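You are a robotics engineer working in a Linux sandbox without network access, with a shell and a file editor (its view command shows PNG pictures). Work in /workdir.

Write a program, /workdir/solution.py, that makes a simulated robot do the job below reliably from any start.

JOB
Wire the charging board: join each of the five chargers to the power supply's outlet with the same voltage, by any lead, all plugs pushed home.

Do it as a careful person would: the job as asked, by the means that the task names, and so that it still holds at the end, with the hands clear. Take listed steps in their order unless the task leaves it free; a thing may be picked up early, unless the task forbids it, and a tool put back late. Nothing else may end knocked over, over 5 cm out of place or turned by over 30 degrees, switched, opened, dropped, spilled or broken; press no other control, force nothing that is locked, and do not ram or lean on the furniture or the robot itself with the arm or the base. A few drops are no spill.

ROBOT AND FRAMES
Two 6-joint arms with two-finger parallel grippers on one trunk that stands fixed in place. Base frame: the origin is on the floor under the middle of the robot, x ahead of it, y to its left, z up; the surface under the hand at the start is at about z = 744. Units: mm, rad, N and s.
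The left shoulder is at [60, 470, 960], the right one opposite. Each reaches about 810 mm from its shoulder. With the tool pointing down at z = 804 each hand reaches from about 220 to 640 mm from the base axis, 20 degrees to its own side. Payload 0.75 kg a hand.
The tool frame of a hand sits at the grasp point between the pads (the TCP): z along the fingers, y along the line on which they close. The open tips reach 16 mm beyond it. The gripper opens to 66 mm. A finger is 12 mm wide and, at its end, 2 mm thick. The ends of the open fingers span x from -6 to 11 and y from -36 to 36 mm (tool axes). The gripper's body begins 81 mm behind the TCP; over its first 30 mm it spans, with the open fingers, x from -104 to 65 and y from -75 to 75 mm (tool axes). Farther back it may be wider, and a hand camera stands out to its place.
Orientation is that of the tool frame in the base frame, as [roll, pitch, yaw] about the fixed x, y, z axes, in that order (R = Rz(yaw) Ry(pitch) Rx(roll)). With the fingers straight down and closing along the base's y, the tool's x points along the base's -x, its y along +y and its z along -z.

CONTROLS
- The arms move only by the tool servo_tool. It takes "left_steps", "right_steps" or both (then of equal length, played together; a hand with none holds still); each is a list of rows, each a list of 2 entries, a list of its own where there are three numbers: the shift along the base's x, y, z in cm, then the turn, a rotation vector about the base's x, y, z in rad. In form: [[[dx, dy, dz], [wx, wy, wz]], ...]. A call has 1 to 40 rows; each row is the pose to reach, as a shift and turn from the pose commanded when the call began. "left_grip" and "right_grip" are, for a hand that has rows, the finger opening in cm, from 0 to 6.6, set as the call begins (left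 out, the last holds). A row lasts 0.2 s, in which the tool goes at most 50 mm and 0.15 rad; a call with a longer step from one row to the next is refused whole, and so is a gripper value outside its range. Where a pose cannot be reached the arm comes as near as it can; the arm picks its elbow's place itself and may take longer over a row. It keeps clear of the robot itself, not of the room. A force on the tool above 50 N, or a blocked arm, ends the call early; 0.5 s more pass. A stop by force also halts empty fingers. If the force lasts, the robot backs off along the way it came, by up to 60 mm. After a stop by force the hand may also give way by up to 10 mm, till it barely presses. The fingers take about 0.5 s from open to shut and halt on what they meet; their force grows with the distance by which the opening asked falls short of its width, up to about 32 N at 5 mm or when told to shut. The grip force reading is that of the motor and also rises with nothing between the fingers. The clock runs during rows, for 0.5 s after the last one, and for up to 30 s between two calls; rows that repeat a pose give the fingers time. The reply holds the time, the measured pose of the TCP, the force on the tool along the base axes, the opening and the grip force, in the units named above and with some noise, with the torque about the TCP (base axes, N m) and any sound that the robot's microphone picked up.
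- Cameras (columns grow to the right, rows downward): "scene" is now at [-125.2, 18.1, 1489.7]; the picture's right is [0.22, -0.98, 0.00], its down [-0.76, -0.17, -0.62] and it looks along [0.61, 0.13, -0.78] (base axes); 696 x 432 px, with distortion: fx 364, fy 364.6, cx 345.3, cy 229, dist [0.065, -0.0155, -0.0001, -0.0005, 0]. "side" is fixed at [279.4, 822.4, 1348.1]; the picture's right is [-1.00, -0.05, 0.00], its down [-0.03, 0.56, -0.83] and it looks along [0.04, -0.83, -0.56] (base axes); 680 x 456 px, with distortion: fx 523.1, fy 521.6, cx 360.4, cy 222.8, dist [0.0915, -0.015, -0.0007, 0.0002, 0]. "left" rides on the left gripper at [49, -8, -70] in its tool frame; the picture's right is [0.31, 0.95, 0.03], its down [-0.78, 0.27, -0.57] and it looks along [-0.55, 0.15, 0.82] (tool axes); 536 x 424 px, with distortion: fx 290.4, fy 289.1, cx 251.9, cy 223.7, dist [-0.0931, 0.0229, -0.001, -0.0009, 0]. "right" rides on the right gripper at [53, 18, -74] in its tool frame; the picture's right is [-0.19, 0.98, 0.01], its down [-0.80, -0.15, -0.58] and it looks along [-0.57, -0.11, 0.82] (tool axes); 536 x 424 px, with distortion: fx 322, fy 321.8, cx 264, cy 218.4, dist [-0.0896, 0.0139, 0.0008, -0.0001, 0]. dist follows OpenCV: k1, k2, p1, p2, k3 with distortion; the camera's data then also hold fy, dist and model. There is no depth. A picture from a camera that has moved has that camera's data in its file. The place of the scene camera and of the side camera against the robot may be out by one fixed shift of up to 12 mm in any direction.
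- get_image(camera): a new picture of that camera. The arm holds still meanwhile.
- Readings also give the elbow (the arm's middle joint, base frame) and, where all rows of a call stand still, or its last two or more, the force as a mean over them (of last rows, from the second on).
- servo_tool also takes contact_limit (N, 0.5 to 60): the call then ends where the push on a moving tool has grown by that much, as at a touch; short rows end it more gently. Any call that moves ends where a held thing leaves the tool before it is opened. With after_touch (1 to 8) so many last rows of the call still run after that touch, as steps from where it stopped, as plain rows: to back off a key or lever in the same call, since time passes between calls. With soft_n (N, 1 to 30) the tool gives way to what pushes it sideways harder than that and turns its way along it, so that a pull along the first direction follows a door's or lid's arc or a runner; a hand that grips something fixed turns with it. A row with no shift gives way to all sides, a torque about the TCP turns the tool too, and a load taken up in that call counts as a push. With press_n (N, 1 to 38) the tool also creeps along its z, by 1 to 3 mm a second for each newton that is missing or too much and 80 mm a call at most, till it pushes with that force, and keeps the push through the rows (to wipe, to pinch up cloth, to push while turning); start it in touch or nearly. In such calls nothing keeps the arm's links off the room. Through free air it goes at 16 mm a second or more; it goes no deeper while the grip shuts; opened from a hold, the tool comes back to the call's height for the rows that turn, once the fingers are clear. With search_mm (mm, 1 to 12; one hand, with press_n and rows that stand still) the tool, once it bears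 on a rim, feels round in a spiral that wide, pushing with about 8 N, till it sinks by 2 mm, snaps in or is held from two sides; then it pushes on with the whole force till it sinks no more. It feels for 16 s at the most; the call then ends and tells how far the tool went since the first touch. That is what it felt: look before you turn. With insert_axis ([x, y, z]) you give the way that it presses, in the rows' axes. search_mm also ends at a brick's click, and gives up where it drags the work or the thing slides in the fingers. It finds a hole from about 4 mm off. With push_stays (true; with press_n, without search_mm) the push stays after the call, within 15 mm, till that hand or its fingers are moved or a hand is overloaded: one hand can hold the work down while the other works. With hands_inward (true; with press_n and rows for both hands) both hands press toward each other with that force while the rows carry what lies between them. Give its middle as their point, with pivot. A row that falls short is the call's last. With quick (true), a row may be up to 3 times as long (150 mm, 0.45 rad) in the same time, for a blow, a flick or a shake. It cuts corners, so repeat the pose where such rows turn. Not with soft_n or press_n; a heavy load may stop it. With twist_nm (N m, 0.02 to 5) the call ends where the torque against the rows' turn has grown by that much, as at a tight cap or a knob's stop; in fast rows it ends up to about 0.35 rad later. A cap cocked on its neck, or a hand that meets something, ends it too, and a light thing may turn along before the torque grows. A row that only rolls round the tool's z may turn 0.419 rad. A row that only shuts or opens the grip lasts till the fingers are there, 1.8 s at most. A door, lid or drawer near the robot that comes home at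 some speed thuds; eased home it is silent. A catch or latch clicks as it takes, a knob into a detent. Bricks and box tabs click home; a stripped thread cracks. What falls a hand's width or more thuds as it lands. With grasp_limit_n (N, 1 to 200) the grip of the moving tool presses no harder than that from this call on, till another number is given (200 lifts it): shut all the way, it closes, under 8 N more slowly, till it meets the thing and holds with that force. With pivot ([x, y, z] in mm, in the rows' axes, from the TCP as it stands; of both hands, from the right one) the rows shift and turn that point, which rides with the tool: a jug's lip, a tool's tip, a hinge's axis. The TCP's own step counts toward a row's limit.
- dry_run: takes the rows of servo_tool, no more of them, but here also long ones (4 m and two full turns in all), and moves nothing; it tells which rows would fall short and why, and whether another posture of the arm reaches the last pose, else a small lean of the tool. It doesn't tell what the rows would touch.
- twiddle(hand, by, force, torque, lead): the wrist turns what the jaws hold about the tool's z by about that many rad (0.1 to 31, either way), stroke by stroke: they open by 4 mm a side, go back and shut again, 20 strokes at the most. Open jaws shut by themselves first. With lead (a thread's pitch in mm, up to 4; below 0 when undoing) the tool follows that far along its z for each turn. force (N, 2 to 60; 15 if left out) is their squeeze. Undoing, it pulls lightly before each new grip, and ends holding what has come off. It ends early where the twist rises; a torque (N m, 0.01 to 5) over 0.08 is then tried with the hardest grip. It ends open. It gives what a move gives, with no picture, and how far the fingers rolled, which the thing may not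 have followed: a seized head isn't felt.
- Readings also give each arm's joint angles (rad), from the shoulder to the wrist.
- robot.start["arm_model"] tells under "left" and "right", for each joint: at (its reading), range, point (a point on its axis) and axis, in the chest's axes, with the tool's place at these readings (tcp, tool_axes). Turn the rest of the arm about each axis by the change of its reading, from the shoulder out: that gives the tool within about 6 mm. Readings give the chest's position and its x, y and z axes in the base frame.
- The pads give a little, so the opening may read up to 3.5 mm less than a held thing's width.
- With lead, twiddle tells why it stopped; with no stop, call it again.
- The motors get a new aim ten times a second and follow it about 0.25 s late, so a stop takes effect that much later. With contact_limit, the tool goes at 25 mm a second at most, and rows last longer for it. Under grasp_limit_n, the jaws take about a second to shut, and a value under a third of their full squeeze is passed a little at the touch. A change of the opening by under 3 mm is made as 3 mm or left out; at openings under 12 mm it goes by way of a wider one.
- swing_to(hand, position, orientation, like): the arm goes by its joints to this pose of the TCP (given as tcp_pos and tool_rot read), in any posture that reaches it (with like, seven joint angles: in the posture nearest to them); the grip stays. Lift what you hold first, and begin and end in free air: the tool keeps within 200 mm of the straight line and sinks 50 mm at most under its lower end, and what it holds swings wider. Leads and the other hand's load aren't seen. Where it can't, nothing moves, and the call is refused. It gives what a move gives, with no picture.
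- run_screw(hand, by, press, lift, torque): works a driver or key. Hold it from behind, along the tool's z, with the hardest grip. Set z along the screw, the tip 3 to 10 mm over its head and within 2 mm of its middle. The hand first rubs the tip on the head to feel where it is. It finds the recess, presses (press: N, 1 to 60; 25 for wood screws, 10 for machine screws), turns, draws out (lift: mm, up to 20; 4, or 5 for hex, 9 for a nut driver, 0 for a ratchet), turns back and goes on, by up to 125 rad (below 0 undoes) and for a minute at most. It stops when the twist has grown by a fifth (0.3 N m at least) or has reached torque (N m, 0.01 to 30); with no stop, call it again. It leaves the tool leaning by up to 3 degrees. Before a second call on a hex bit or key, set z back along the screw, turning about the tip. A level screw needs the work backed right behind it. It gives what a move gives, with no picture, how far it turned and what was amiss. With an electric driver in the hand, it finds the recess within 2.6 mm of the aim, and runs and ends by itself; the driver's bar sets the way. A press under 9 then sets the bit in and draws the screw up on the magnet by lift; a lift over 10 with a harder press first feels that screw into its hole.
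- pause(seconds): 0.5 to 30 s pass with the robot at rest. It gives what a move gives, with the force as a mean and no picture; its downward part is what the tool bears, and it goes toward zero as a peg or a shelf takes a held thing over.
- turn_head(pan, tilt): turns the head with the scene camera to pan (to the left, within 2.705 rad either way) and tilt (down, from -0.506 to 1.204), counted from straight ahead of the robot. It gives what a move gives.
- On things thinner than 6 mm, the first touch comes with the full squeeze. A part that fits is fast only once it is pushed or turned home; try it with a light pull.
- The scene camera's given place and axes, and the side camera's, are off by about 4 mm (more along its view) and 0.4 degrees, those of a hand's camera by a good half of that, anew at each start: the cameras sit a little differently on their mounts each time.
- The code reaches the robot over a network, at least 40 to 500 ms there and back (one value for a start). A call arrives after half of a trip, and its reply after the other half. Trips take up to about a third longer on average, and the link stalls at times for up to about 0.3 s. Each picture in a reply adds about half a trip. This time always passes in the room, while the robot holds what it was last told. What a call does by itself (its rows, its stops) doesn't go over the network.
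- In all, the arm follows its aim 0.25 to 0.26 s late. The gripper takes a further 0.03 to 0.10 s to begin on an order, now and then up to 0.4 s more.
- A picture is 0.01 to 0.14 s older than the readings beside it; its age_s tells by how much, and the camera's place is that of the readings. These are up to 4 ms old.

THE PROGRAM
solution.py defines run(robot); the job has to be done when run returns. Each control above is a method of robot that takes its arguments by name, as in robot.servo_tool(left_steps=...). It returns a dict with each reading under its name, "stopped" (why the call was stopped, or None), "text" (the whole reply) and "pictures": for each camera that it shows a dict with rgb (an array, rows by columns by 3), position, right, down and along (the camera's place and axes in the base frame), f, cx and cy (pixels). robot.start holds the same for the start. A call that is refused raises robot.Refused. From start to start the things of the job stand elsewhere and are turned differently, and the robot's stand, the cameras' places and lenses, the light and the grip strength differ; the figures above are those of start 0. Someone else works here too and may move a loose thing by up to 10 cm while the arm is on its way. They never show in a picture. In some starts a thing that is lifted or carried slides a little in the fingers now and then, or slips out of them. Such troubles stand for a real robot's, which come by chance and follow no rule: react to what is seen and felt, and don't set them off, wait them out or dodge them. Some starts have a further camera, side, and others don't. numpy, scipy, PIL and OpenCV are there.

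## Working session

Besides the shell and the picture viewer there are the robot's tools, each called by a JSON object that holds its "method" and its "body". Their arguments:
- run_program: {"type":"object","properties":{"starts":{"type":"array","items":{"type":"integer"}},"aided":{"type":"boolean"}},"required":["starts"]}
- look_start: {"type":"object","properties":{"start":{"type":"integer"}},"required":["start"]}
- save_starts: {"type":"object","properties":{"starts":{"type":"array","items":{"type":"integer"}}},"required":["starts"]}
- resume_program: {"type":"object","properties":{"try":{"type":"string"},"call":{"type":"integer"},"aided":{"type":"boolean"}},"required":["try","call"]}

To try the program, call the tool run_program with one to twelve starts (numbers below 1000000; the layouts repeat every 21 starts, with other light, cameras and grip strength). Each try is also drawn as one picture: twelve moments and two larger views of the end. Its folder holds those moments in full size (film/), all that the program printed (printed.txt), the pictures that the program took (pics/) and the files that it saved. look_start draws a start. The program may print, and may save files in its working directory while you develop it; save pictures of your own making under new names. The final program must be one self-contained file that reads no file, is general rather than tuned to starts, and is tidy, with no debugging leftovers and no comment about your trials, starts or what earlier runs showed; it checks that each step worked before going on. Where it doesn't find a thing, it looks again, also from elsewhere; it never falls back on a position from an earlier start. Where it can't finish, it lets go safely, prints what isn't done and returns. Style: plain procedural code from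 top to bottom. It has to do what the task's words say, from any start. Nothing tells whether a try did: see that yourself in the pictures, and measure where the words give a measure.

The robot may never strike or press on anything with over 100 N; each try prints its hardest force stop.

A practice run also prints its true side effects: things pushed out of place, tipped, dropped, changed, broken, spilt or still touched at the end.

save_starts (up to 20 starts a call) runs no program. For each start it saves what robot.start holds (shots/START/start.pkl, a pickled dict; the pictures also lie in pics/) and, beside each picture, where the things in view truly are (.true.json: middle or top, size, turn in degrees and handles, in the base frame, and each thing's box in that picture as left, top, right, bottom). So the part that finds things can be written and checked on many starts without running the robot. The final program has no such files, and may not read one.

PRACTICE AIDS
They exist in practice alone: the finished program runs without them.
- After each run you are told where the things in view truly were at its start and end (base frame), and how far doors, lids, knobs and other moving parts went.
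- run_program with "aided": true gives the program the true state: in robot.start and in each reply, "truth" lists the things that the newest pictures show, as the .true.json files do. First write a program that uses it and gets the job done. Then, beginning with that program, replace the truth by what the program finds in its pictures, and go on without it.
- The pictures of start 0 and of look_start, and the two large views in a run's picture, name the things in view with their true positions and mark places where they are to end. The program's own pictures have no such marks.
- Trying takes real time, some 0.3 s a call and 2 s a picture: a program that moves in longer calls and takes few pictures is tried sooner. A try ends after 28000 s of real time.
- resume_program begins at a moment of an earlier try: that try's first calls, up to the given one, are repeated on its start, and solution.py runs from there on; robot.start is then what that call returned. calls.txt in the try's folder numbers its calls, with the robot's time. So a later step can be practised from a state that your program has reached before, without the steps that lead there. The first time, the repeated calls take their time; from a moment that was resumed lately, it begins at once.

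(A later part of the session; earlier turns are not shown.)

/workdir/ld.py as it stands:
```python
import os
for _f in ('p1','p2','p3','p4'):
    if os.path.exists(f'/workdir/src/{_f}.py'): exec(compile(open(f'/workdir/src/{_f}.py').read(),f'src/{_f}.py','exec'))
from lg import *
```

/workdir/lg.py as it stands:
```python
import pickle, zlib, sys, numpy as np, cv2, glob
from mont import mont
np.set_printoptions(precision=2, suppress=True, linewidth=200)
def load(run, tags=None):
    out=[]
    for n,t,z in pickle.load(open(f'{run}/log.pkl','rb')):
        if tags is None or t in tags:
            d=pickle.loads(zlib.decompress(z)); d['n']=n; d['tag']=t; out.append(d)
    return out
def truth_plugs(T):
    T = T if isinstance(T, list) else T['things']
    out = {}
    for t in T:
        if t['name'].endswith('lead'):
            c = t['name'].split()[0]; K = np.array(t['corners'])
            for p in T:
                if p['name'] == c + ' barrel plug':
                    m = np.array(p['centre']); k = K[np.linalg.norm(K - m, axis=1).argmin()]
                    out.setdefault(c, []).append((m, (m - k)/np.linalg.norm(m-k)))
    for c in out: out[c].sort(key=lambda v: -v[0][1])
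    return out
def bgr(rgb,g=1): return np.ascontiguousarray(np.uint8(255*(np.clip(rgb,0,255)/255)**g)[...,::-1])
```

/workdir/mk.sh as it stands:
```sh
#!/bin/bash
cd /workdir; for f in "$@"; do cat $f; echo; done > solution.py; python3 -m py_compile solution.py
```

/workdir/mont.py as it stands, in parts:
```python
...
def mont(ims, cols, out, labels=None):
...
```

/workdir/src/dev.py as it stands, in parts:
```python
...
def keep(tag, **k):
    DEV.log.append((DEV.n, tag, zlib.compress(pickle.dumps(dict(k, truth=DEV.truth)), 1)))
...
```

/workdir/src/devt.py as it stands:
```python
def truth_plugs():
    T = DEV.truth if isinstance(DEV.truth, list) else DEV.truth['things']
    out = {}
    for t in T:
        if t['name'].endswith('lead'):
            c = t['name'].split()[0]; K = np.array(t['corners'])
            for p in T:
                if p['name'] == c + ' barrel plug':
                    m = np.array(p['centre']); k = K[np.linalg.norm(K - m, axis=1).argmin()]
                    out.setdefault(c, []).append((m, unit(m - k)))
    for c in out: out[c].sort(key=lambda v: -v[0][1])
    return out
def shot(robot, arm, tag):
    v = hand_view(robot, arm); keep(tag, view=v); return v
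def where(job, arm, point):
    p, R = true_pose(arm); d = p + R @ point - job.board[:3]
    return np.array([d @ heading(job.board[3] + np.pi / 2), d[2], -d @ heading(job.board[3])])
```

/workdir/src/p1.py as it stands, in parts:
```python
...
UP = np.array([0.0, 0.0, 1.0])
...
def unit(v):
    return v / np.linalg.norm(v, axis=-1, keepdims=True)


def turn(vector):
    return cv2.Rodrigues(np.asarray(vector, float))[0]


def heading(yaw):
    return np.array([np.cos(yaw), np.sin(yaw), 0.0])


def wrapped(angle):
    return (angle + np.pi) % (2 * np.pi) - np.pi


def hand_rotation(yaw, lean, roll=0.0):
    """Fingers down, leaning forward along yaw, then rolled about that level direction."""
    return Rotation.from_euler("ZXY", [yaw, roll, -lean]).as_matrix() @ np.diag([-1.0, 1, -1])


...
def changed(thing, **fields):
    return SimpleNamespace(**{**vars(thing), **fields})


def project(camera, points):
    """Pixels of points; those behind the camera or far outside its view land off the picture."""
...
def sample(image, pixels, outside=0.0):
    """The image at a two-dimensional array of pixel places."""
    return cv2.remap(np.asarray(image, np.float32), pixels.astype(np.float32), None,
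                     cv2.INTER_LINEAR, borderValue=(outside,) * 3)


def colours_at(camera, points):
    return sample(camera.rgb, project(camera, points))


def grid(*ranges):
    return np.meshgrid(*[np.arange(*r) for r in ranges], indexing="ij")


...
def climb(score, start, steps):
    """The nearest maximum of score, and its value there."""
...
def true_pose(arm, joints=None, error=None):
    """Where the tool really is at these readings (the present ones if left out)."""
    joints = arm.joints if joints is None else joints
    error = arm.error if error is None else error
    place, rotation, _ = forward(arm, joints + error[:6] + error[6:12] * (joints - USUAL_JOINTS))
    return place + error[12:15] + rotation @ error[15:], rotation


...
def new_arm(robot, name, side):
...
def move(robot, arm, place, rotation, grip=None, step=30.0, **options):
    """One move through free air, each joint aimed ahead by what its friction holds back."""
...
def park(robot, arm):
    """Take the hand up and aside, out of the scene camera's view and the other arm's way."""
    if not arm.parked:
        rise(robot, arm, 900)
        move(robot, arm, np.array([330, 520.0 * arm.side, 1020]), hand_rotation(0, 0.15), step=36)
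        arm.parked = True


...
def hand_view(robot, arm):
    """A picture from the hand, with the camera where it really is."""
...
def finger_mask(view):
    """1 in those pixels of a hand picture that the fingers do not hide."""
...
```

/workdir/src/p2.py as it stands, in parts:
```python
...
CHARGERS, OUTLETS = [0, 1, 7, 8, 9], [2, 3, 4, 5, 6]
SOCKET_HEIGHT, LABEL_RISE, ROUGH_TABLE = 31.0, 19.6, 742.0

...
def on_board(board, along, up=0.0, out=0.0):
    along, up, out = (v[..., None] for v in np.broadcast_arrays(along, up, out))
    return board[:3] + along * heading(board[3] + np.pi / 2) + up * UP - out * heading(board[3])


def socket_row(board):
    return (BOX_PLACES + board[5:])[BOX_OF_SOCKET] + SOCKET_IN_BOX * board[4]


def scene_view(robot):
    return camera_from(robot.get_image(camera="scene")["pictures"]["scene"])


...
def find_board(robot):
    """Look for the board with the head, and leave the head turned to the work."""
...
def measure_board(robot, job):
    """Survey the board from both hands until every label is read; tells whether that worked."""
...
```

View /workdir/v/m.png

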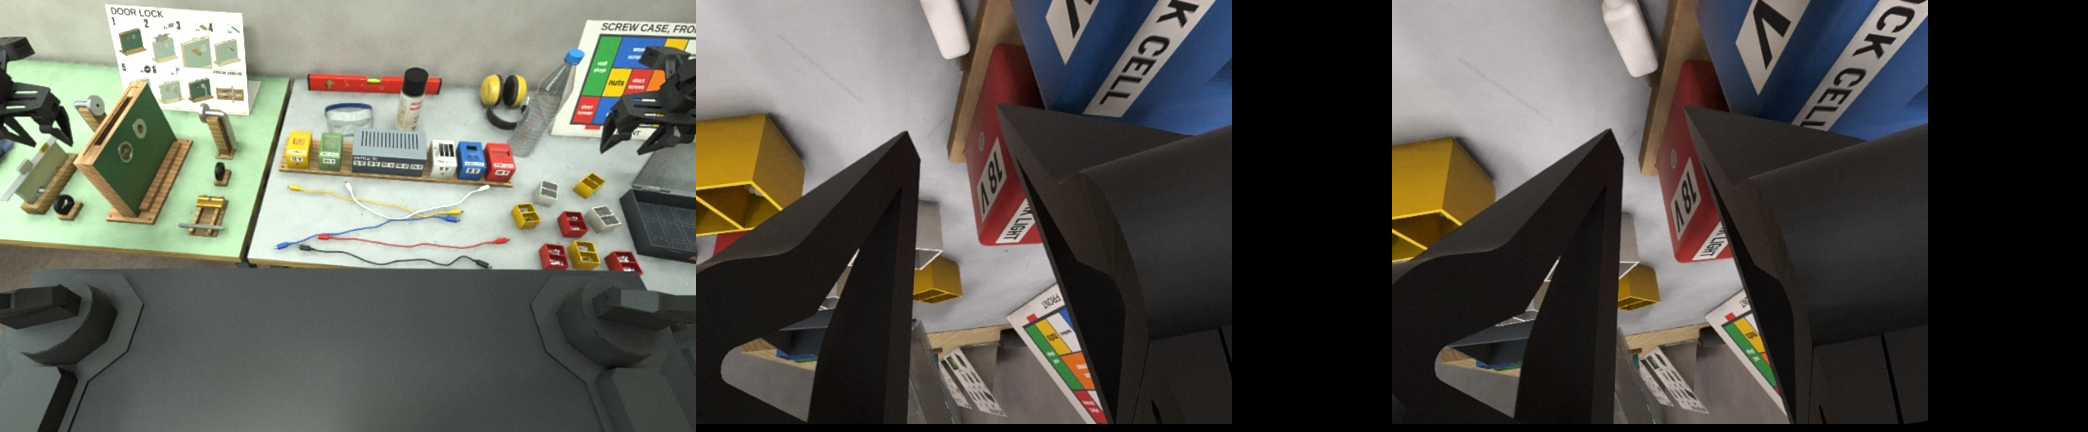

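```bash
cd /workdir && cat > e8.py <<'E'
def run(robot):
    job = SimpleNamespace(arms=[new_arm(robot, "left", 1), new_arm(robot, "right", -1)])
    for arm in job.arms: park(robot, arm)
    job.first_board = find_board(robot)
    ok = measure_board(robot, job); keep('cal', job=job, scene=scene_view(robot))
    L, R = job.arms
    move(robot, R, np.array([380, -20, 950.]), hand_rotation(np.pi / 2, 1.2))
    for yaw in (np.pi / 2, 0):
        move(robot, L, np.array([380, 200, 860.]), hand_rotation(yaw, 0), grip=20)
        keep('hand', view=hand_view(robot, R), pose=true_pose(L), opening=L.opening)
    park(robot, L); park(robot, R)
    move(robot, L, on_board(job.board, 330, 75, 50), hand_rotation(-np.pi / 2, .8), grip=66)
    keep('board', view=hand_view(robot, L))
    move(robot, L, np.array([300, 250, 880.]), hand_rotation(-np.pi / 2, .8), grip=66)
    keep('board', view=hand_view(robot, L))
E
./mk.sh src/p1.py src/p2.py src/devt.py e8.py src/dev.py
```

```text
(no output)
```

{"method": "run_program", "body": {"starts": [0], "aided": true}}

```text
start 0: the program ran to its end; ended at 143 s after 59 calls; force stops 0; side effects: none; picture: runs/010_start0/film.png
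truly, at the start (base frame, mm): black lead middle [324.0, 22.0, 747.0]; black barrel plug middle [289.0, 219.0, 750.0], turned -37.0 degrees; black barrel plug middle [309.0, -176.0, 750.0], turned -121.0 degrees; red lead middle [381.0, 137.0, 747.0]; red barrel plug middle [389.0, 356.0, 750.0], turned -7.0 degrees; red barrel plug middle [382.0, -81.0, 750.0], turned 26.0 degrees; white lead middle [423.0, 122.0, 747.0]; white barrel plug middle [422.0, 341.0, 750.0], turned -166.0 degrees; white barrel plug middle [424.0, -97.0, 750.0], turned 25.0 degrees; blue lead middle [383.0, 150.0, 748.0]; blue barrel plug middle [332.0, 360.0, 750.0], turned -117.0 degrees; blue barrel plug middle [404.0, -63.0, 750.0], turned -76.0 degrees; yellow lead middle [442.0, 3.0, 747.0]; yellow barrel plug middle [474.0, 217.0, 750.0], turned -151.0 degrees; yellow barrel plug middle [399.0, -208.0, 750.0], turned -27.0 degrees; insert box middle [301.0, -313.0, 765.0], turned -87.0 degrees
truly, at the end (base frame, mm): black lead middle [324.0, 22.0, 747.0]; black barrel plug middle [289.0, 219.0, 750.0], turned -37.0 degrees; black barrel plug middle [309.0, -176.0, 750.0], turned -121.0 degrees; red lead middle [381.0, 137.0, 747.0]; red barrel plug middle [389.0, 356.0, 750.0], turned -7.0 degrees; red barrel plug middle [382.0, -81.0, 750.0], turned 26.0 degrees; white lead middle [423.0, 122.0, 747.0]; white barrel plug middle [422.0, 341.0, 750.0], turned -166.0 degrees; white barrel plug middle [424.0, -97.0, 750.0], turned 25.0 degrees; blue lead middle [383.0, 150.0, 748.0]; blue barrel plug middle [332.0, 360.0, 750.0], turned -117.0 degrees; blue barrel plug middle [404.0, -63.0, 750.0], turned -76.0 degrees; yellow lead middle [442.0, 3.0, 747.0]; yellow barrel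 plug middle [474.0, 217.0, 750.0], turned -151.0 degrees; yellow barrel plug middle [399.0, -208.0, 750.0], turned -27.0 degrees; left case latch middle [543.0, -568.0, 986.0], turned to 85.0 degrees (shut 0.0, open 85.0)
truly, parts that move: left case latch turns from 0 (shut) to 85 (open) degrees: 85 at the start, 85 to 85 on the way, 85 at the end
```

```bash
cd /workdir && python3 - <<'E'
from ld import *
L=load('runs/010_start0'); job=L[0]['job']; ims=[]
for k,d in enumerate(L[1:3]):
    p,R=d['pose']; z,u=grid((-200,40,.4),(-130,130,.4))
    P=np.stack([u*0+0,u,z],-1) if k==0 else np.stack([u,u*0-15,z],-1)
    im=bgr(colours_at(d['view'],p+P@R.T),.55)
    for v in range(-200,41,20):
        y=int((v+200)/.4); cv2.line(im,(0,y),(650,y),(0,200,0),1) if v%40==0 else 0; cv2.putText(im,str(v),(0,y),0,.4,(0,255,255))
    for v in range(-120,121,20):
        x=int((v+130)/.4); cv2.line(im,(x,0),(x,600),(0,200,0),1) if v%40==0 else 0; cv2.putText(im,str(v),(x,595),0,.4,(0,255,255))
    ims.append(im)
for d in L[3:4]:
    im=cv2.resize(bgr(d['view'].rgb,.7),None,fx=1.4,fy=1.4)
    for up,out in [(38,0),(50,0),(-35,11),(-20,11)]:
        px=project(d['view'],on_board(job.board,np.arange(-330,300,10.),up,out))
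        for q in px: cv2.circle(im,tuple(np.int32(q*1.4)),1,(0,255,0),-1)
    ims.append(im)
mont(ims,3,'v/m.png')
cam=L[0]['scene']; print(cam.place)
E
```

```text
[-126.4    0.  1485.8]
```

View /workdir/v/m.png

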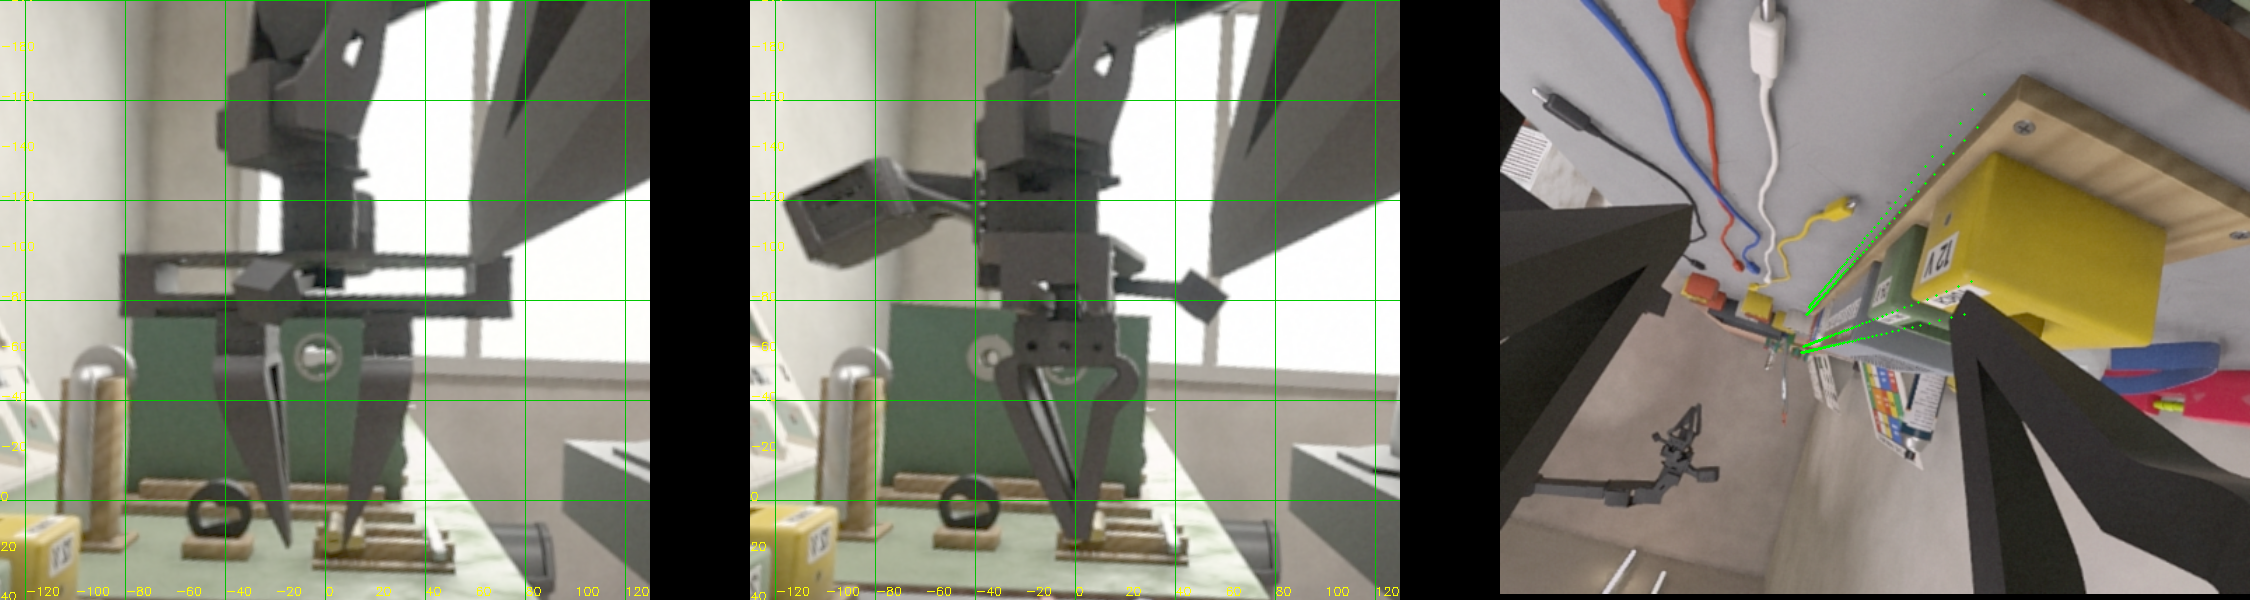

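```bash
cd /workdir && cat > g3.py <<'E'
from ld import *
D=[]
for r in sorted(glob.glob('runs/009_*')):
    L=load(r); job=L[0]['job']
    for d in L[1:]:
        d['job']=job; d['run']=r.split('start')[1]; D.append(d)
pickle.dump(D,open('P.pkl','wb'))
ims=[];lab=[]
for d in D:
    if d['colour']!='white': continue
    for v in d['views']:
        x,y=np.int32(project(v,d['c']))
        f=np.log(cv2.GaussianBlur(v.rgb.astype(np.float32),(0,0),1)+5)
        w=f[...,0]-f[...,2]; 
        crop=lambda i: cv2.copyMakeBorder(i,90,90,90,90,0)[y:y+180,x+10:x+170]
        w=w-np.median(w[max(y-60,0):y+40,x-60:x+60])
        ims+= [crop(bgr(v.rgb)),crop(np.uint8(np.clip(100+w*1200,0,255)))]; lab+=[d['run'],'']
mont(ims,12,'v/m.png',lab)
for c in ('red','yellow','blue','black','white'):
    print(c)
    for d in D:
        if d['colour']!=c or d['a'][1]<0: continue
        v=d['views'][1]; x,y=np.int32(project(v,d['c'])); im=cv2.GaussianBlur(v.rgb.astype(np.float32),(0,0),1); m=finger_mask(v)>0
        W=np.zeros(m.shape,bool); W[max(y-50,0):y+40,x-50:x+50]=1; px=im[m&W]; t=np.median(px,0); rel=px/t
        ref={'red':[.06,-.57,-.6],'yellow':[.34,.14,-.56],'blue':[-.59,-.41,0],'black':[-1,-1,-1],'white':[1,1,.9]}[c]; ref=np.array(ref)
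        if c not in('black','white'): ref=ref-ref.mean()
        sc=(rel-1)@ref; top=rel[np.argsort(-sc)[:800]]
        print('  ',d['run'],t,np.median(top,0),cv2.cvtColor(np.median(top,0)[None,None],cv2.COLOR_RGB2HSV)[0,0])
E
python3 g3.py
```

```text
red
   10 [124.82 112.71 102.5 ] [1.12 0.57 0.57] [359.38   0.49   1.12]
   13 [119.05  91.93  92.75] [1.28 0.48 0.6 ] [351.02   0.63   1.28]
   14 [141.02 110.08 123.59] [1.22 0.67 0.62] [4.51 0.49 1.22]
   16 [109.9   97.31  88.27] [1.24 0.52 0.47] [4.   0.62 1.24]
   17 [128.22  97.25  90.12] [1.2 0.6 0.5] [8.67 0.58 1.2 ]
   18 [107.16  89.62  93.65] [1.22 0.62 0.6 ] [1.66 0.51 1.22]
   2 [75.72 52.63 52.3 ] [0.98 0.32 0.4 ] [352.62   0.67   0.98]
   9 [111.14  78.68  80.47] [1.37 0.64 0.65] [359.79   0.53   1.37]
yellow
   14 [117.91 107.76  81.69] [1.03 0.83 0.15] [46.14  0.85  1.03]
   16 [89.41 88.63 71.44] [1.56 1.23 0.5 ] [41.42  0.68  1.56]
   17 [80.11 72.49 46.77] [1.1  0.92 0.08] [49.    0.92  1.1 ]
   18 [75.25 76.76 64.99] [1.73 1.39 0.42] [44.76  0.76  1.73]
   2 [67.79 58.   39.32] [2.08 1.7  0.6 ] [44.49  0.71  2.08]
blue
   10 [83.63 89.9  99.65] [0.53 0.69 0.94] [215.78   0.44   0.94]
   13 [60.4  55.35 64.88] [0.31 0.59 1.01] [215.84   0.69   1.01]
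   14 [141.88 146.65 152.49] [0.49 0.75 1.12] [215.84   0.56   1.12]
   16 [79.86 83.08 84.74] [0.52 0.69 1.1 ] [222.73   0.53   1.1 ]
   17 [102.64 103.2  111.92] [0.6  0.77 1.17] [222.39   0.49   1.17]
   18 [117.95 135.37 151.76] [0.31 0.43 0.7 ] [221.36   0.56   0.7 ]
   9 [101.26 104.68 115.5 ] [0.4  0.57 0.94] [220.61   0.57   0.94]
black
   10 [117.88 122.35 111.33] [0.18 0.18 0.17] [60.2   0.03  0.18]
   13 [53.52 48.63 49.2 ] [0.27 0.22 0.23] [353.01   0.16   0.27]
   14 [118.8  123.7  120.38] [0.16 0.15 0.14] [22.9   0.15  0.16]
   16 [92.14 95.88 90.23] [0.2  0.19 0.18] [25.74  0.13  0.2 ]
   17 [84.32 84.6  78.54] [0.21 0.19 0.17] [25.46  0.19  0.21]
   18 [142.49 159.09 168.72] [0.13 0.12 0.12] [35.11  0.1   0.13]
   2 [63.93 62.81 59.09] [0.32 0.3  0.28] [23.75  0.11  0.32]
white
   10 [116.36 121.36 108.4 ] [1.48 1.49 1.51] [225.01   0.02   1.51]
   14 [102.69 104.53  95.12] [1.64 1.62 1.61] [23.83  0.02  1.64]
   17 [100.42  97.22  78.5 ] [1.72 1.74 1.94] [235.08   0.11   1.94]
   18 [102.78 111.36 113.86] [1.48 1.49 1.46] [75.68  0.02  1.49]
   2 [80.04 72.86 66.22] [1.72 1.81 1.79] [171.28   0.05   1.81]
```

View /workdir/v/m.png

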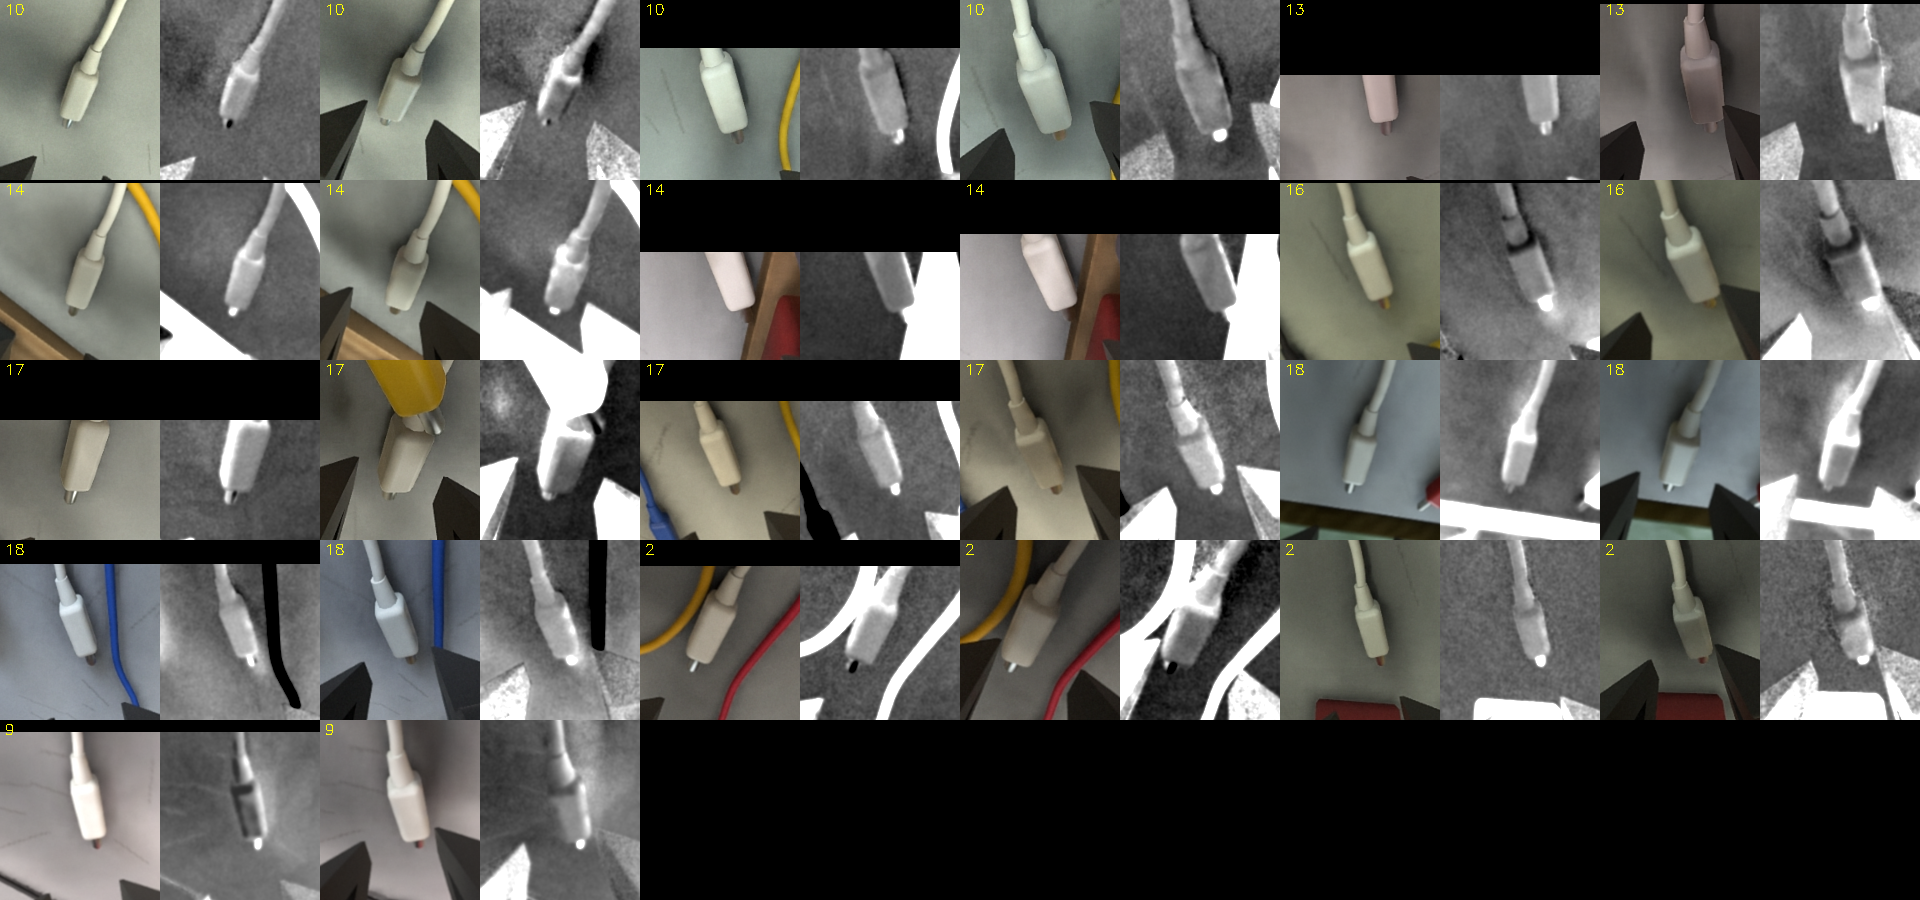

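```bash
cd /workdir && cat > src/p3.py <<'E'
# ---------------------------------------------------------------- the leads

# The leads are told apart by colour: three by their tint against the table, two by brightness.
TINTS = {"red": [0.5, -0.22, -0.28], "yellow": [0.42, 0.24, -0.66], "blue": [-0.36, -0.03, 0.39]}
LEADS = list(TINTS) + ["white", "black"]

# A plug at size 1, x toward the pin: the corners of its rounded body, and the sleeve behind it.
PLUG_HALF, BODY_END, PIN_END = 5.5, 12.0, 22.0
BODY = np.array([np.multiply(signs, corner) for signs in itertools.product((-1, 1), repeat=3)
                 for corner in ([12, 4.3, 4.3], [10.8, 5.5, 4.3], [10.8, 4.3, 5.5])])
SLEEVE = np.array([[x, radius * np.cos(angle), radius * np.sin(angle)]
                   for x, radius in ((-12, 4.2), (-22, 3.0)) for angle in np.arange(12) * np.pi / 6])


def table_height(board):
    return board[2] - SOCKET_HEIGHT * board[4]


def lying_height(board):
    return table_height(board) + PLUG_HALF * board[4]


def on_table(board, points):
    """Whether points lie over the part of the table in front of the board."""
    along, _, out = board_coordinates(board, points)
    return (along < 315) & (out > 22) & (out < 275)


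def ramp(values, low, high):
    return np.clip((values - low) / (high - low), 0, 1)


def plan_view(board, camera, visible, middle, half_size, pitch):
    """The picture redrawn from above at the height of middle, as one map for each lead's colour."""
    x, y = grid(*[(m - half, m + half, pitch) for m, half in zip(middle, half_size)])
    points = np.stack([x, y, x * 0 + middle[2]], -1)
    pixels = project(camera, points)
    seen = sample(visible, pixels) > 0.99
    table = seen & on_table(board, points)
    if table.sum() < 100:
        return None
    tint = np.log(sample(cv2.GaussianBlur(camera.rgb, (0, 0), 0.6), pixels) + 6)
    light = tint.mean(2)
    tint -= light[..., None]
    tint -= np.median(tint[table], 0)
    light -= np.median(light[table])
    strength = np.linalg.norm(tint, axis=2) + 1e-6
    bare = np.where(table & (strength < 0.1) & (light > -0.7), light, 0)
    shade = cv2.medianBlur(np.uint8(255 * ramp(bare, -1, 1)), int(25 / pitch) * 2 + 1)
    light -= shade / 127.5 - 1
    maps = {name: ramp(tint @ usual / np.dot(usual, usual), 0.08, 1)
            * ramp(tint @ unit(usual) / strength, 0.86, 0.95) for name, usual in TINTS.items()}
    warmth = np.clip(tint[..., 0] - tint[..., 2], -0.01, 0.07)
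    maps["white"] = ramp(light + 3 * warmth, 0.04, 0.5) * ramp(strength, 0.2, 0.13)
    maps["black"] = ramp(-light, 0.3, 1.1) * ramp(strength, 0.3, 0.18)
    return SimpleNamespace(eye=camera.place, points=points, pitch=pitch, seen=seen,
                           maps={name: np.float32(image * seen) for name, image in maps.items()})


def plan_pixels(plan, points):
    """Where a plan view shows these points."""
    corner, sight = plan.points[0, 0], points - plan.eye
    level = plan.eye + sight * (corner[2] - plan.eye[2]) / sight[..., 2:]
    return (level - corner)[..., 1::-1] / plan.pitch


def spot_plugs(plan, lead):
    """Places and headings of the thick ends in a lead's map, the likeliest first."""
    stride = round(2 / plan.pitch)
    image = cv2.blur(plan.maps[lead], (stride, stride))[::stride, ::stride]
    x, y = grid(*[(-36, 37, 2.0)] * 2)
    yaws, scores = np.arange(36) * np.pi / 18, []
    for yaw in yaws:
        ahead, aside = x * np.cos(yaw) + y * np.sin(yaw), y * np.cos(yaw) - x * np.sin(yaw)

        def zone(middle, length, side, width):
            inside = (ramp(abs(ahead - middle), length / 2 + 1, length / 2 - 1)
                      * ramp(abs(abs(aside) - side), width / 2 + 1, width / 2 - 1))
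            return inside / inside.sum()

        pattern = (zone(0, 22, 0, 12) + 0.4 * zone(-23, 18, 0, 6) - 0.7 * zone(26, 16, 0, 16)
                   - 0.9 * zone(0, 44, 14.5, 7))
        scores.append(cv2.filter2D(image, -1, pattern, borderType=cv2.BORDER_CONSTANT))
    score, best = np.max(scores, 0), np.argmax(scores, 0)
    tops = np.argwhere((score == ndimage.maximum_filter(score, 21)) & (score > 0.15))
    return sorted((SimpleNamespace(lead=lead, place=plan.points[i * stride, j * stride], pitch=0.0,
                                   yaw=yaws[best[i, j]], score=score[i, j]) for i, j in tops),
                  key=lambda plug: -plug.score)


def plug_points(board, pose, points):
    """Points of a plug whose pose is x, y, z, yaw, pitch and roll."""
    rotation = turn(UP * pose[3]) @ turn([0, -pose[4], 0]) @ turn([pose[5], 0, 0])
    return pose[:3] + board[4] * points @ rotation.T


def edge_steps(plan, image, points, count, width):
    """By how much a map falls off across the outline of a convex thing, all round it."""
    hull = cv2.convexHull(np.float32(plan_pixels(plan, points)))[:, 0]
    sides = np.roll(hull, -1, 0) - hull
    lengths = np.hypot(*sides.T) + 1e-6
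    ends = np.cumsum(lengths)
    way = (np.arange(count) + 0.5) / count * ends[-1]
    k = np.searchsorted(ends, way)
    tangents = sides[k] / lengths[k, None]
    outline = hull[k] + sides[k] - tangents * (ends[k] - way)[:, None]
    outward = tangents[:, ::-1] * [1, -1] * width / plan.pitch
    inside, outside = sample(image, np.array([outline - outward, outline + outward]))
    return inside - outside


def fit_plug(board, plans, plug):
    """Fit a plug's outline to close views; its score is the share of the outline that was found."""
    level = lying_height(board)
    contrasts = [0.15 + np.percentile(sample(plan.maps[plug.lead], plan_pixels(
        plan, plug_points(board, np.r_[plug.place, plug.yaw, 0, 0], 0.5 * BODY[None]))), 70)
        for plan in plans]

    def steps(pose, part, count, width):
        points = plug_points(board, pose, part)
        return np.array([edge_steps(plan, plan.maps[plug.lead], points, count, width) / contrast
                         for plan, contrast in zip(plans, contrasts)])

    def merit(pose, width):
        oddness = np.linalg.norm((pose[[2, 4, 5]] - [level, 0, 0]) / [2.5, 0.06, 0.2])
        return (100 * steps(pose, BODY, 90, width).mean() + 45 * steps(pose, SLEEVE, 40, width).mean()
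                - 1.0 * np.log(1 + oddness ** 2))

    pose = np.r_[plug.place, plug.yaw, plug.pitch, 0]
    for width in (3.0, 1.5, 0.8):
        pose, _ = climb(lambda v: merit(v, width), pose,
                        width * np.array([0.7, 0.7, 0.7, 0.05, 0.03, 0.06]))
    return changed(plug, place=pose[:3], yaw=pose[3], pitch=pose[4], roll=pose[5],
                   score=np.mean(steps(pose, BODY, 90, 1.0) > 0.25))


E
python3 - <<'E'
s=open('/workdir/src/p2.py').read()
s=s.replace('''def socket_row(board):''','''def board_coordinates(board, points):
    offset = points - board[:3]
    return offset @ heading(board[3] + np.pi / 2), offset @ UP, -offset @ heading(board[3])


def socket_row(board):''').replace("SOCKET_HEIGHT, LABEL_RISE, ROUGH_TABLE = 31.0, 19.6, 742.0","SOCKET_HEIGHT, LABEL_RISE, ROUGH_TABLE = 35.0, 19.6, 742.0")
open('/workdir/src/p2.py','w').write(s)
E
cat > g4.py <<'E'
from ld import *
import time
S=pickle.load(open('S40.pkl','rb')); E=[]; ims=[]
for s,cam,b,T in S:
    if b is None: continue
    t=time.time()
    plan=plan_view(b,cam,np.ones(cam.rgb.shape[:2]),on_board(b,-40,lying_height(b)-b[2],140),(210,460),2.)
    C={c:[p for p in spot_plugs(plan,c) if 15<board_coordinates(b,p.place)[2]<295 and -430<board_coordinates(b,p.place)[0]<330] for c in LEADS}
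    off=np.median([min((p.place-m for p in C[c][:3]),key=np.linalg.norm) for c in T for m,a in T[c] if C[c]],0)
    bad=False
    for c in T:
        ok=[]
        for i,p in enumerate(C[c][:4]):
            m,a=min(T[c],key=lambda v:np.linalg.norm(p.place-off-v[0])); e=p.place-off-m; dy=wrapped(p.yaw-np.arctan2(a[1],a[0]))
            ok.append(np.linalg.norm(e)<14 and abs(dy)<.6)
            if ok[-1]: E.append([*e[:2],dy,p.score])
        if ok[:2]!=[True]*2: bad=True; print(s,c,[(int(o),round(float(p.score),2),np.int32(board_coordinates(b,p.place))[[0,2]].tolist()) for o,p in zip(ok,C[c])])
    if bad:
        M=sum(plan.maps[c][...,None]*np.array(v) for c,v in dict(red=(0,0,255),yellow=(0,230,230),blue=(255,80,0),white=(255,255,255),black=(0,160,0)).items())
        ims.append(np.uint8(np.clip(M,0,255))[::-1,::-1].copy()); cv2.putText(ims[-1],str(s),(3,15),0,.5,(255,255,0))
E=np.array(E); print(len(E),E.std(0),np.percentile(E[:,3],[0,5,50]),time.time()-t)
if ims: mont(ims[:16],4,'v/m.png')
E
python3 g4.py
```

```text
0 red [(1, 1.16, [-150, 131]), (0, 1.13, [-371, 225]), (1, 1.12, [287, 124]), (0, 1.11, [-403, 173])]
0 yellow [(0, 1.09, [-406, 67]), (0, 0.96, [-374, 121]), (1, 0.95, [-276, 114]), (1, 0.92, [151, 40])]
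1 white [(1, 0.57, [94, 156]), (0, 0.5, [-342, 198]), (0, 0.43, [95, 54]), (0, 0.41, [-302, 135])]
1 yellow [(0, 1.11, [-427, 80]), (0, 0.98, [-413, 246]), (0, 0.94, [-376, 136]), (1, 0.82, [-328, 55])]
3 red [(1, 1.16, [-175, 218]), (0, 1.08, [-358, 166]), (1, 1.03, [263, 222]), (0, 1.0, [-341, 221])]
3 white [(1, 0.44, [-264, 204]), (0, 0.44, [75, 102]), (0, 0.42, [-344, 177]), (1, 0.38, [179, 159])]
3 yellow [(0, 1.09, [-381, 41]), (0, 0.99, [-351, 98]), (0, 0.94, [-350, 49]), (1, 0.86, [-173, 118])]
4 red [(0, 1.15, [-400, 190]), (1, 1.11, [-180, 183]), (0, 1.08, [-365, 251]), (1, 1.04, [230, 133])]
4 yellow [(0, 1.07, [-410, 79]), (0, 1.0, [-371, 143]), (0, 0.99, [-384, 82]), (1, 0.95, [-241, 79])]
5 yellow [(0, 1.06, [-386, 51]), (1, 1.05, [181, 46]), (1, 1.03, [-231, 92]), (0, 1.01, [-407, 72])]
6 black [(0, 1.18, [93, 21]), (0, 1.17, [209, 23]), (1, 0.94, [261, 175]), (0, 0.93, [-149, 247])]
6 yellow [(0, 1.13, [-414, 72]), (1, 1.12, [-217, 89]), (1, 1.03, [213, 46]), (0, 1.0, [-367, 137])]
8 yellow [(0, 1.05, [-237, 26]), (0, 1.03, [-399, 51]), (1, 1.02, [193, 50]), (0, 1.0, [-357, 107])]
9 yellow [(0, 1.14, [-390, 87]), (0, 1.01, [-349, 143]), (0, 0.94, [-339, 92]), (1, 0.9, [94, 60])]
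10 black [(1, 0.95, [149, 227]), (0, 0.84, [329, 47]), (1, 0.8, [-279, 233]), (0, 0.23, [-99, 233])]
12 black [(1, 0.96, [148, 233]), (0, 0.91, [328, 289]), (1, 0.83, [-244, 212]), (0, 0.71, [-206, 288])]
12 white [(0, 0.53, [-117, 89]), (1, 0.52, [-330, 69]), (1, 0.52, [106, 96]), (0, 0.45, [306, 276])]
12 yellow [(1, 1.12, [-232, 36]), (0, 1.11, [-413, 84]), (0, 1.0, [-383, 84]), (0, 1.0, [-376, 144])]
13 yellow [(0, 1.02, [-407, 91]), (0, 1.02, [-381, 145]), (0, 0.99, [-418, 243]), (1, 0.98, [99, 119])]
14 black [(0, 0.99, [-227, 248]), (1, 0.84, [192, 243]), (0, 0.71, [327, 42]), (0, 0.71, [-361, 261])]
14 white [(0, 0.56, [-412, 38]), (1, 0.49, [98, 43]), (0, 0.38, [-83, 110]), (0, 0.35, [303, 275])]
14 yellow [(1, 1.12, [245, 59]), (0, 1.1, [-373, 71]), (1, 1.06, [-183, 103]), (0, 1.02, [-344, 130])]
15 black [(1, 0.93, [212, 253]), (0, 0.85, [321, 294]), (1, 0.84, [-207, 195]), (0, 0.57, [-322, 293])]
15 yellow [(1, 1.13, [99, 90]), (0, 1.11, [-408, 81]), (1, 1.1, [-321, 49]), (0, 0.97, [-376, 142])]
16 black [(1, 0.94, [-334, 211]), (0, 0.63, [-411, 293]), (1, 0.62, [96, 203]), (0, 0.61, [-361, 294])]
16 white [(1, 0.7, [-283, 152]), (0, 0.65, [311, 275]), (1, 0.51, [149, 186]), (0, 0.44, [11, 144])]
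16 yellow [(0, 1.07, [-376, 71]), (0, 0.99, [-345, 131]), (1, 0.98, [222, 38]), (1, 0.97, [-213, 52])]
18 yellow [(1, 1.12, [-177, 94]), (0, 1.0, [-370, 20]), (0, 1.0, [-391, 30]), (0, 1.0, [-335, 78])]
19 red [(1, 1.17, [222, 218]), (0, 1.14, [-379, 255]), (0, 1.13, [-407, 194]), (1, 1.1, [-220, 182])]
19 white [(1, 0.97, [126, 41]), (0, 0.57, [-10, 58]), (1, 0.55, [-298, 115]), (0, 0.51, [-394, 105])]
19 yellow [(0, 1.12, [-407, 94]), (1, 1.07, [206, 48]), (0, 0.93, [-377, 123]), (0, 0.92, [-382, 155])]
20 yellow [(1, 1.12, [120, 45]), (0, 1.08, [-373, 79]), (1, 1.07, [-317, 39]), (0, 0.98, [-360, 145])]
21 yellow [(0, 1.05, [-403, 66]), (0, 1.01, [-371, 118]), (1, 0.93, [-277, 113]), (1, 0.91, [144, 35])]
22 white [(0, 0.9, [-421, 26]), (0, 0.68, [-294, 138]), (1, 0.67, [95, 157]), (0, 0.44, [-347, 198])]
23 black [(0, 0.96, [313, 292]), (1, 0.85, [212, 257]), (1, 0.83, [-205, 259]), (0, 0.38, [320, 42])]
23 yellow [(1, 1.11, [263, 47]), (0, 1.09, [-404, 82]), (1, 1.06, [-135, 131]), (0, 1.02, [-373, 143])]
24 yellow [(1, 1.09, [257, 93]), (0, 1.02, [-380, 38]), (1, 1.0, [-157, 116]), (0, 0.97, [-356, 101])]
29 yellow [(0, 1.01, [-391, 49]), (0, 0.98, [-351, 103]), (1, 0.92, [183, 48]), (0, 0.23, [109, 50])]
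30 yellow [(0, 1.12, [-388, 87]), (1, 1.06, [92, 58]), (0, 1.0, [-334, 88]), (0, 0.98, [-347, 143])]
32 black [(0, 1.0, [90, 35]), (1, 0.88, [-314, 253]), (0, 0.63, [-422, 293]), (0, 0.59, [14, 18])]
32 red [(1, 1.1, [-277, 228]), (0, 1.07, [-397, 211]), (0, 1.06, [-423, 172]), (0, 1.04, [-387, 166])]
32 yellow [(0, 1.01, [-361, 75]), (0, 1.0, [-348, 139]), (0, 0.84, [300, 39]), (0, 0.73, [171, 114])]
33 yellow [(1, 1.07, [-234, 34]), (0, 1.07, [-413, 78]), (0, 0.96, [-378, 146]), (0, 0.9, [173, 17])]
34 white [(0, 0.47, [-84, 41]), (1, 0.42, [72, 62]), (0, 0.4, [-392, 70]), (0, 0.4, [80, 97])]
34 yellow [(0, 1.06, [-376, 145]), (0, 1.03, [-407, 91]), (0, 0.99, [-418, 241]), (0, 0.91, [-376, 111])]
35 black [(0, 0.81, [-224, 248]), (1, 0.78, [196, 245]), (0, 0.52, [-380, 262]), (0, 0.49, [-413, 256])]
35 white [(1, 0.75, [107, 44]), (0, 0.6, [-415, 41]), (0, 0.48, [80, 86]), (0, 0.45, [-80, 112])]
35 yellow [(0, 1.13, [-377, 72]), (0, 1.02, [-342, 129]), (1, 0.99, [-181, 105]), (1, 0.99, [250, 61])]
36 black [(0, 0.85, [315, 289]), (1, 0.73, [208, 249]), (1, 0.63, [-200, 195]), (0, 0.52, [-276, 288])]
36 red [(1, 1.1, [265, 150]), (0, 1.09, [-384, 174]), (0, 1.08, [-388, 198]), (1, 1.06, [-144, 146])]
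36 yellow [(0, 1.08, [-403, 80]), (0, 0.95, [-372, 140]), (1, 0.92, [94, 90]), (1, 0.87, [-316, 49])]
37 yellow [(0, 1.13, [-376, 69]), (0, 1.01, [-345, 129]), (1, 1.01, [217, 41]), (1, 1.01, [-209, 48])]
38 yellow [(0, 1.13, [-358, 52]), (0, 1.07, [-374, 77]), (1, 1.06, [202, 60]), (1, 1.03, [-227, 46])]
39 black [(0, 1.29, [-317, 36]), (0, 1.15, [88, 20]), (0, 1.11, [-207, 28]), (1, 1.1, [244, 293])]
333 [2.13 2.62 0.08 0.2 ] [0.38 0.59 1.06] 0.8653740882873535
```

View /workdir/v/m.png

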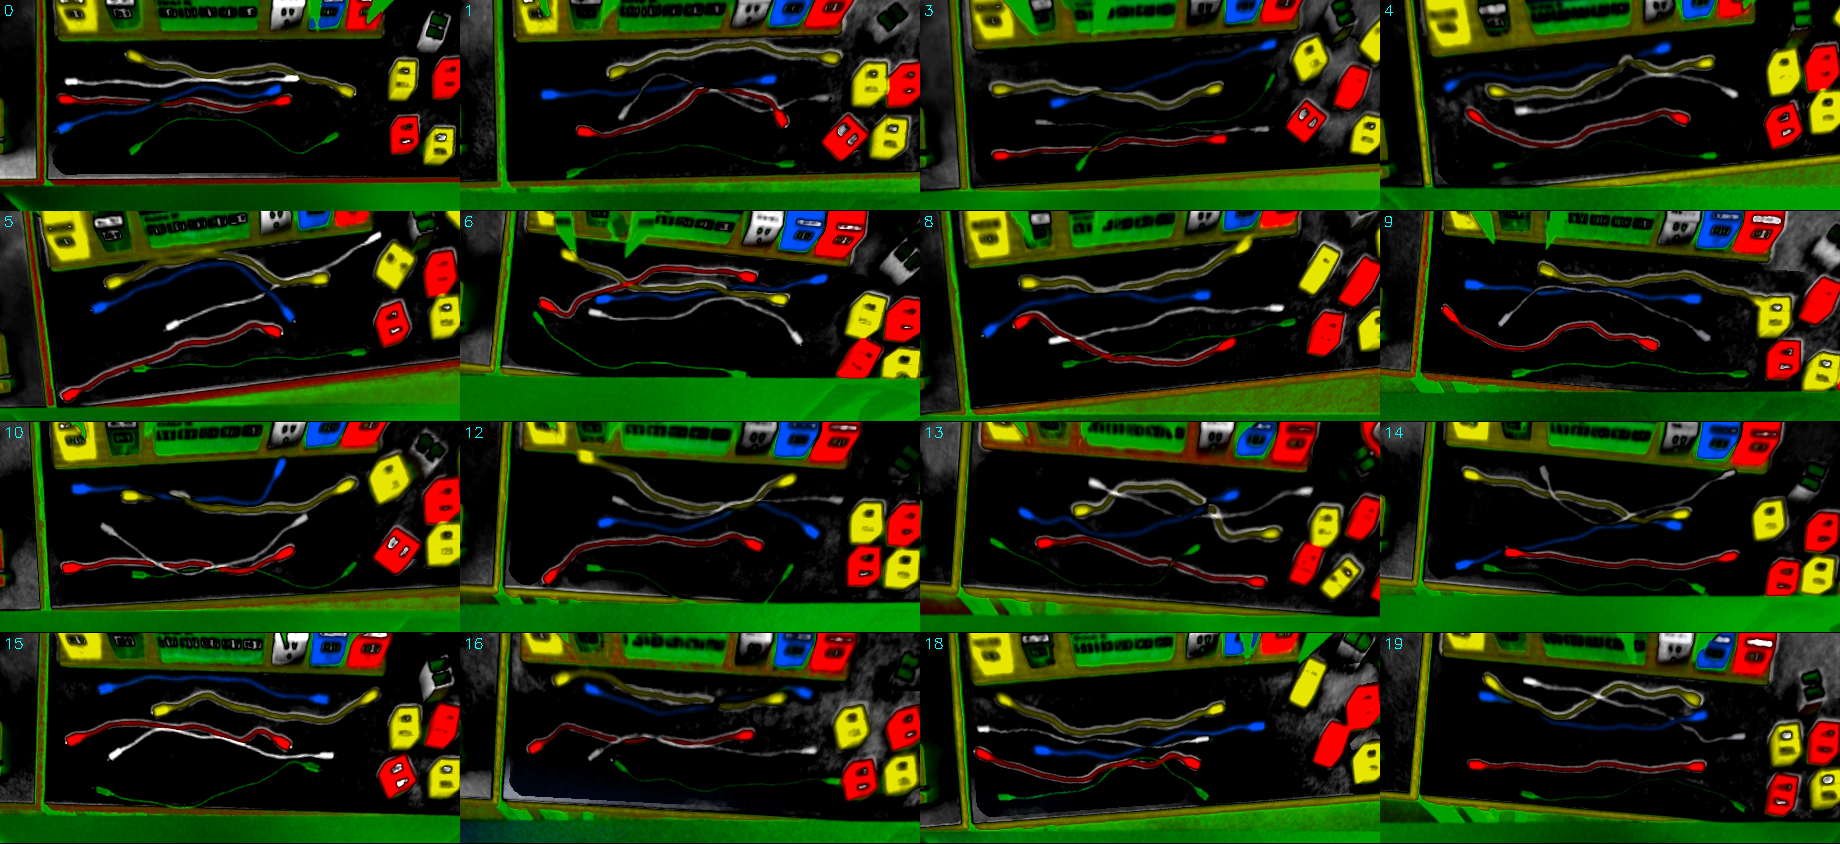

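```bash
cd /workdir && python3 - <<'E'
s=open('/workdir/src/p3.py').read()
s=s.replace('''    warmth = np.clip(tint[..., 0] - tint[..., 2], -0.01, 0.07)
    maps["white"] = ramp(light + 3 * warmth, 0.04, 0.5) * ramp(strength, 0.2, 0.13)
    maps["black"] = ramp(-light, 0.3, 1.1) * ramp(strength, 0.3, 0.18)
    return SimpleNamespace(eye=camera.place, points=points, pitch=pitch, seen=seen,
                           maps={name: np.float32(image * seen) for name, image in maps.items()})
''','''    warmth = (np.clip(tint[..., 0] - tint[..., 2], -0.01, 0.07)
              * ramp(cv2.dilate(strength, disc(9)), 0.18, 0.1))
    maps["white"] = ramp(light + 3 * warmth, 0.04, 0.5) * ramp(strength, 0.18, 0.1)
    maps["black"] = ramp(-light, 0.25, 1.1) * ramp(strength, 0.3, 0.18)
    maps = {name: np.float32(image * seen) for name, image in maps.items()}
    bulks = {name: cv2.morphologyEx(cv2.morphologyEx(image, cv2.MORPH_CLOSE, disc(gap / pitch)),
                                    cv2.MORPH_OPEN, disc(32 / pitch))
             for (name, image), gap in zip(maps.items(), (22, 22, 1, 1, 1))}
    thin = {name: table * np.maximum(image - cv2.dilate(bulks[name], disc(8 / pitch)), 0)
            for name, image in maps.items()}
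    return SimpleNamespace(eye=camera.place, points=points, pitch=pitch, seen=seen, maps=maps,
                           thin=thin, bulk=table * sum(bulks.values()))
''').replace('''def plan_view(''','''def disc(width):
    return cv2.getStructuringElement(cv2.MORPH_ELLIPSE, (int(width / 2) * 2 + 1,) * 2)


def plan_view(''').replace("cv2.blur(plan.maps[lead], (stride","cv2.blur(plan.thin[lead], (stride").replace("(along < 315) & (out > 22) & (out < 275)","(along < 318) & (out > 17) & (out < 278)")
open('/workdir/src/p3.py','w').write(s)
E
python3 g4.py
```

```text
1 white [(1, 0.58, [94, 156]), (0, 0.46, [-342, 200]), (0, 0.41, [-302, 135]), (0, 0.28, [-179, 155])]
6 black [(1, 0.96, [261, 175]), (0, 0.81, [207, 27]), (0, 0.74, [94, 25]), (0, 0.4, [-137, 242])]
14 white [(0, 0.61, [-414, 37]), (1, 0.49, [98, 43]), (0, 0.34, [-258, 23]), (0, 0.23, [257, 271])]
32 black [(1, 0.91, [-314, 253]), (0, 0.77, [88, 36]), (0, 0.62, [315, 150]), (0, 0.58, [173, 44])]
32 red [(1, 1.1, [-277, 228]), (0, 0.35, [-397, 209]), (0, 0.31, [-429, 174]), (0, 0.24, [-122, 162])]
35 white [(1, 0.76, [107, 44]), (0, 0.63, [-417, 37]), (1, 0.4, [-263, 20]), (0, 0.27, [-11, 136])]
39 black [(0, 1.19, [86, 24]), (0, 1.17, [-327, 26]), (0, 0.93, [-209, 28]), (0, 0.77, [-1, 19])]
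353 [2.26 2.68 0.08 0.21] [0.33 0.54 1.03] 0.8641841411590576
```

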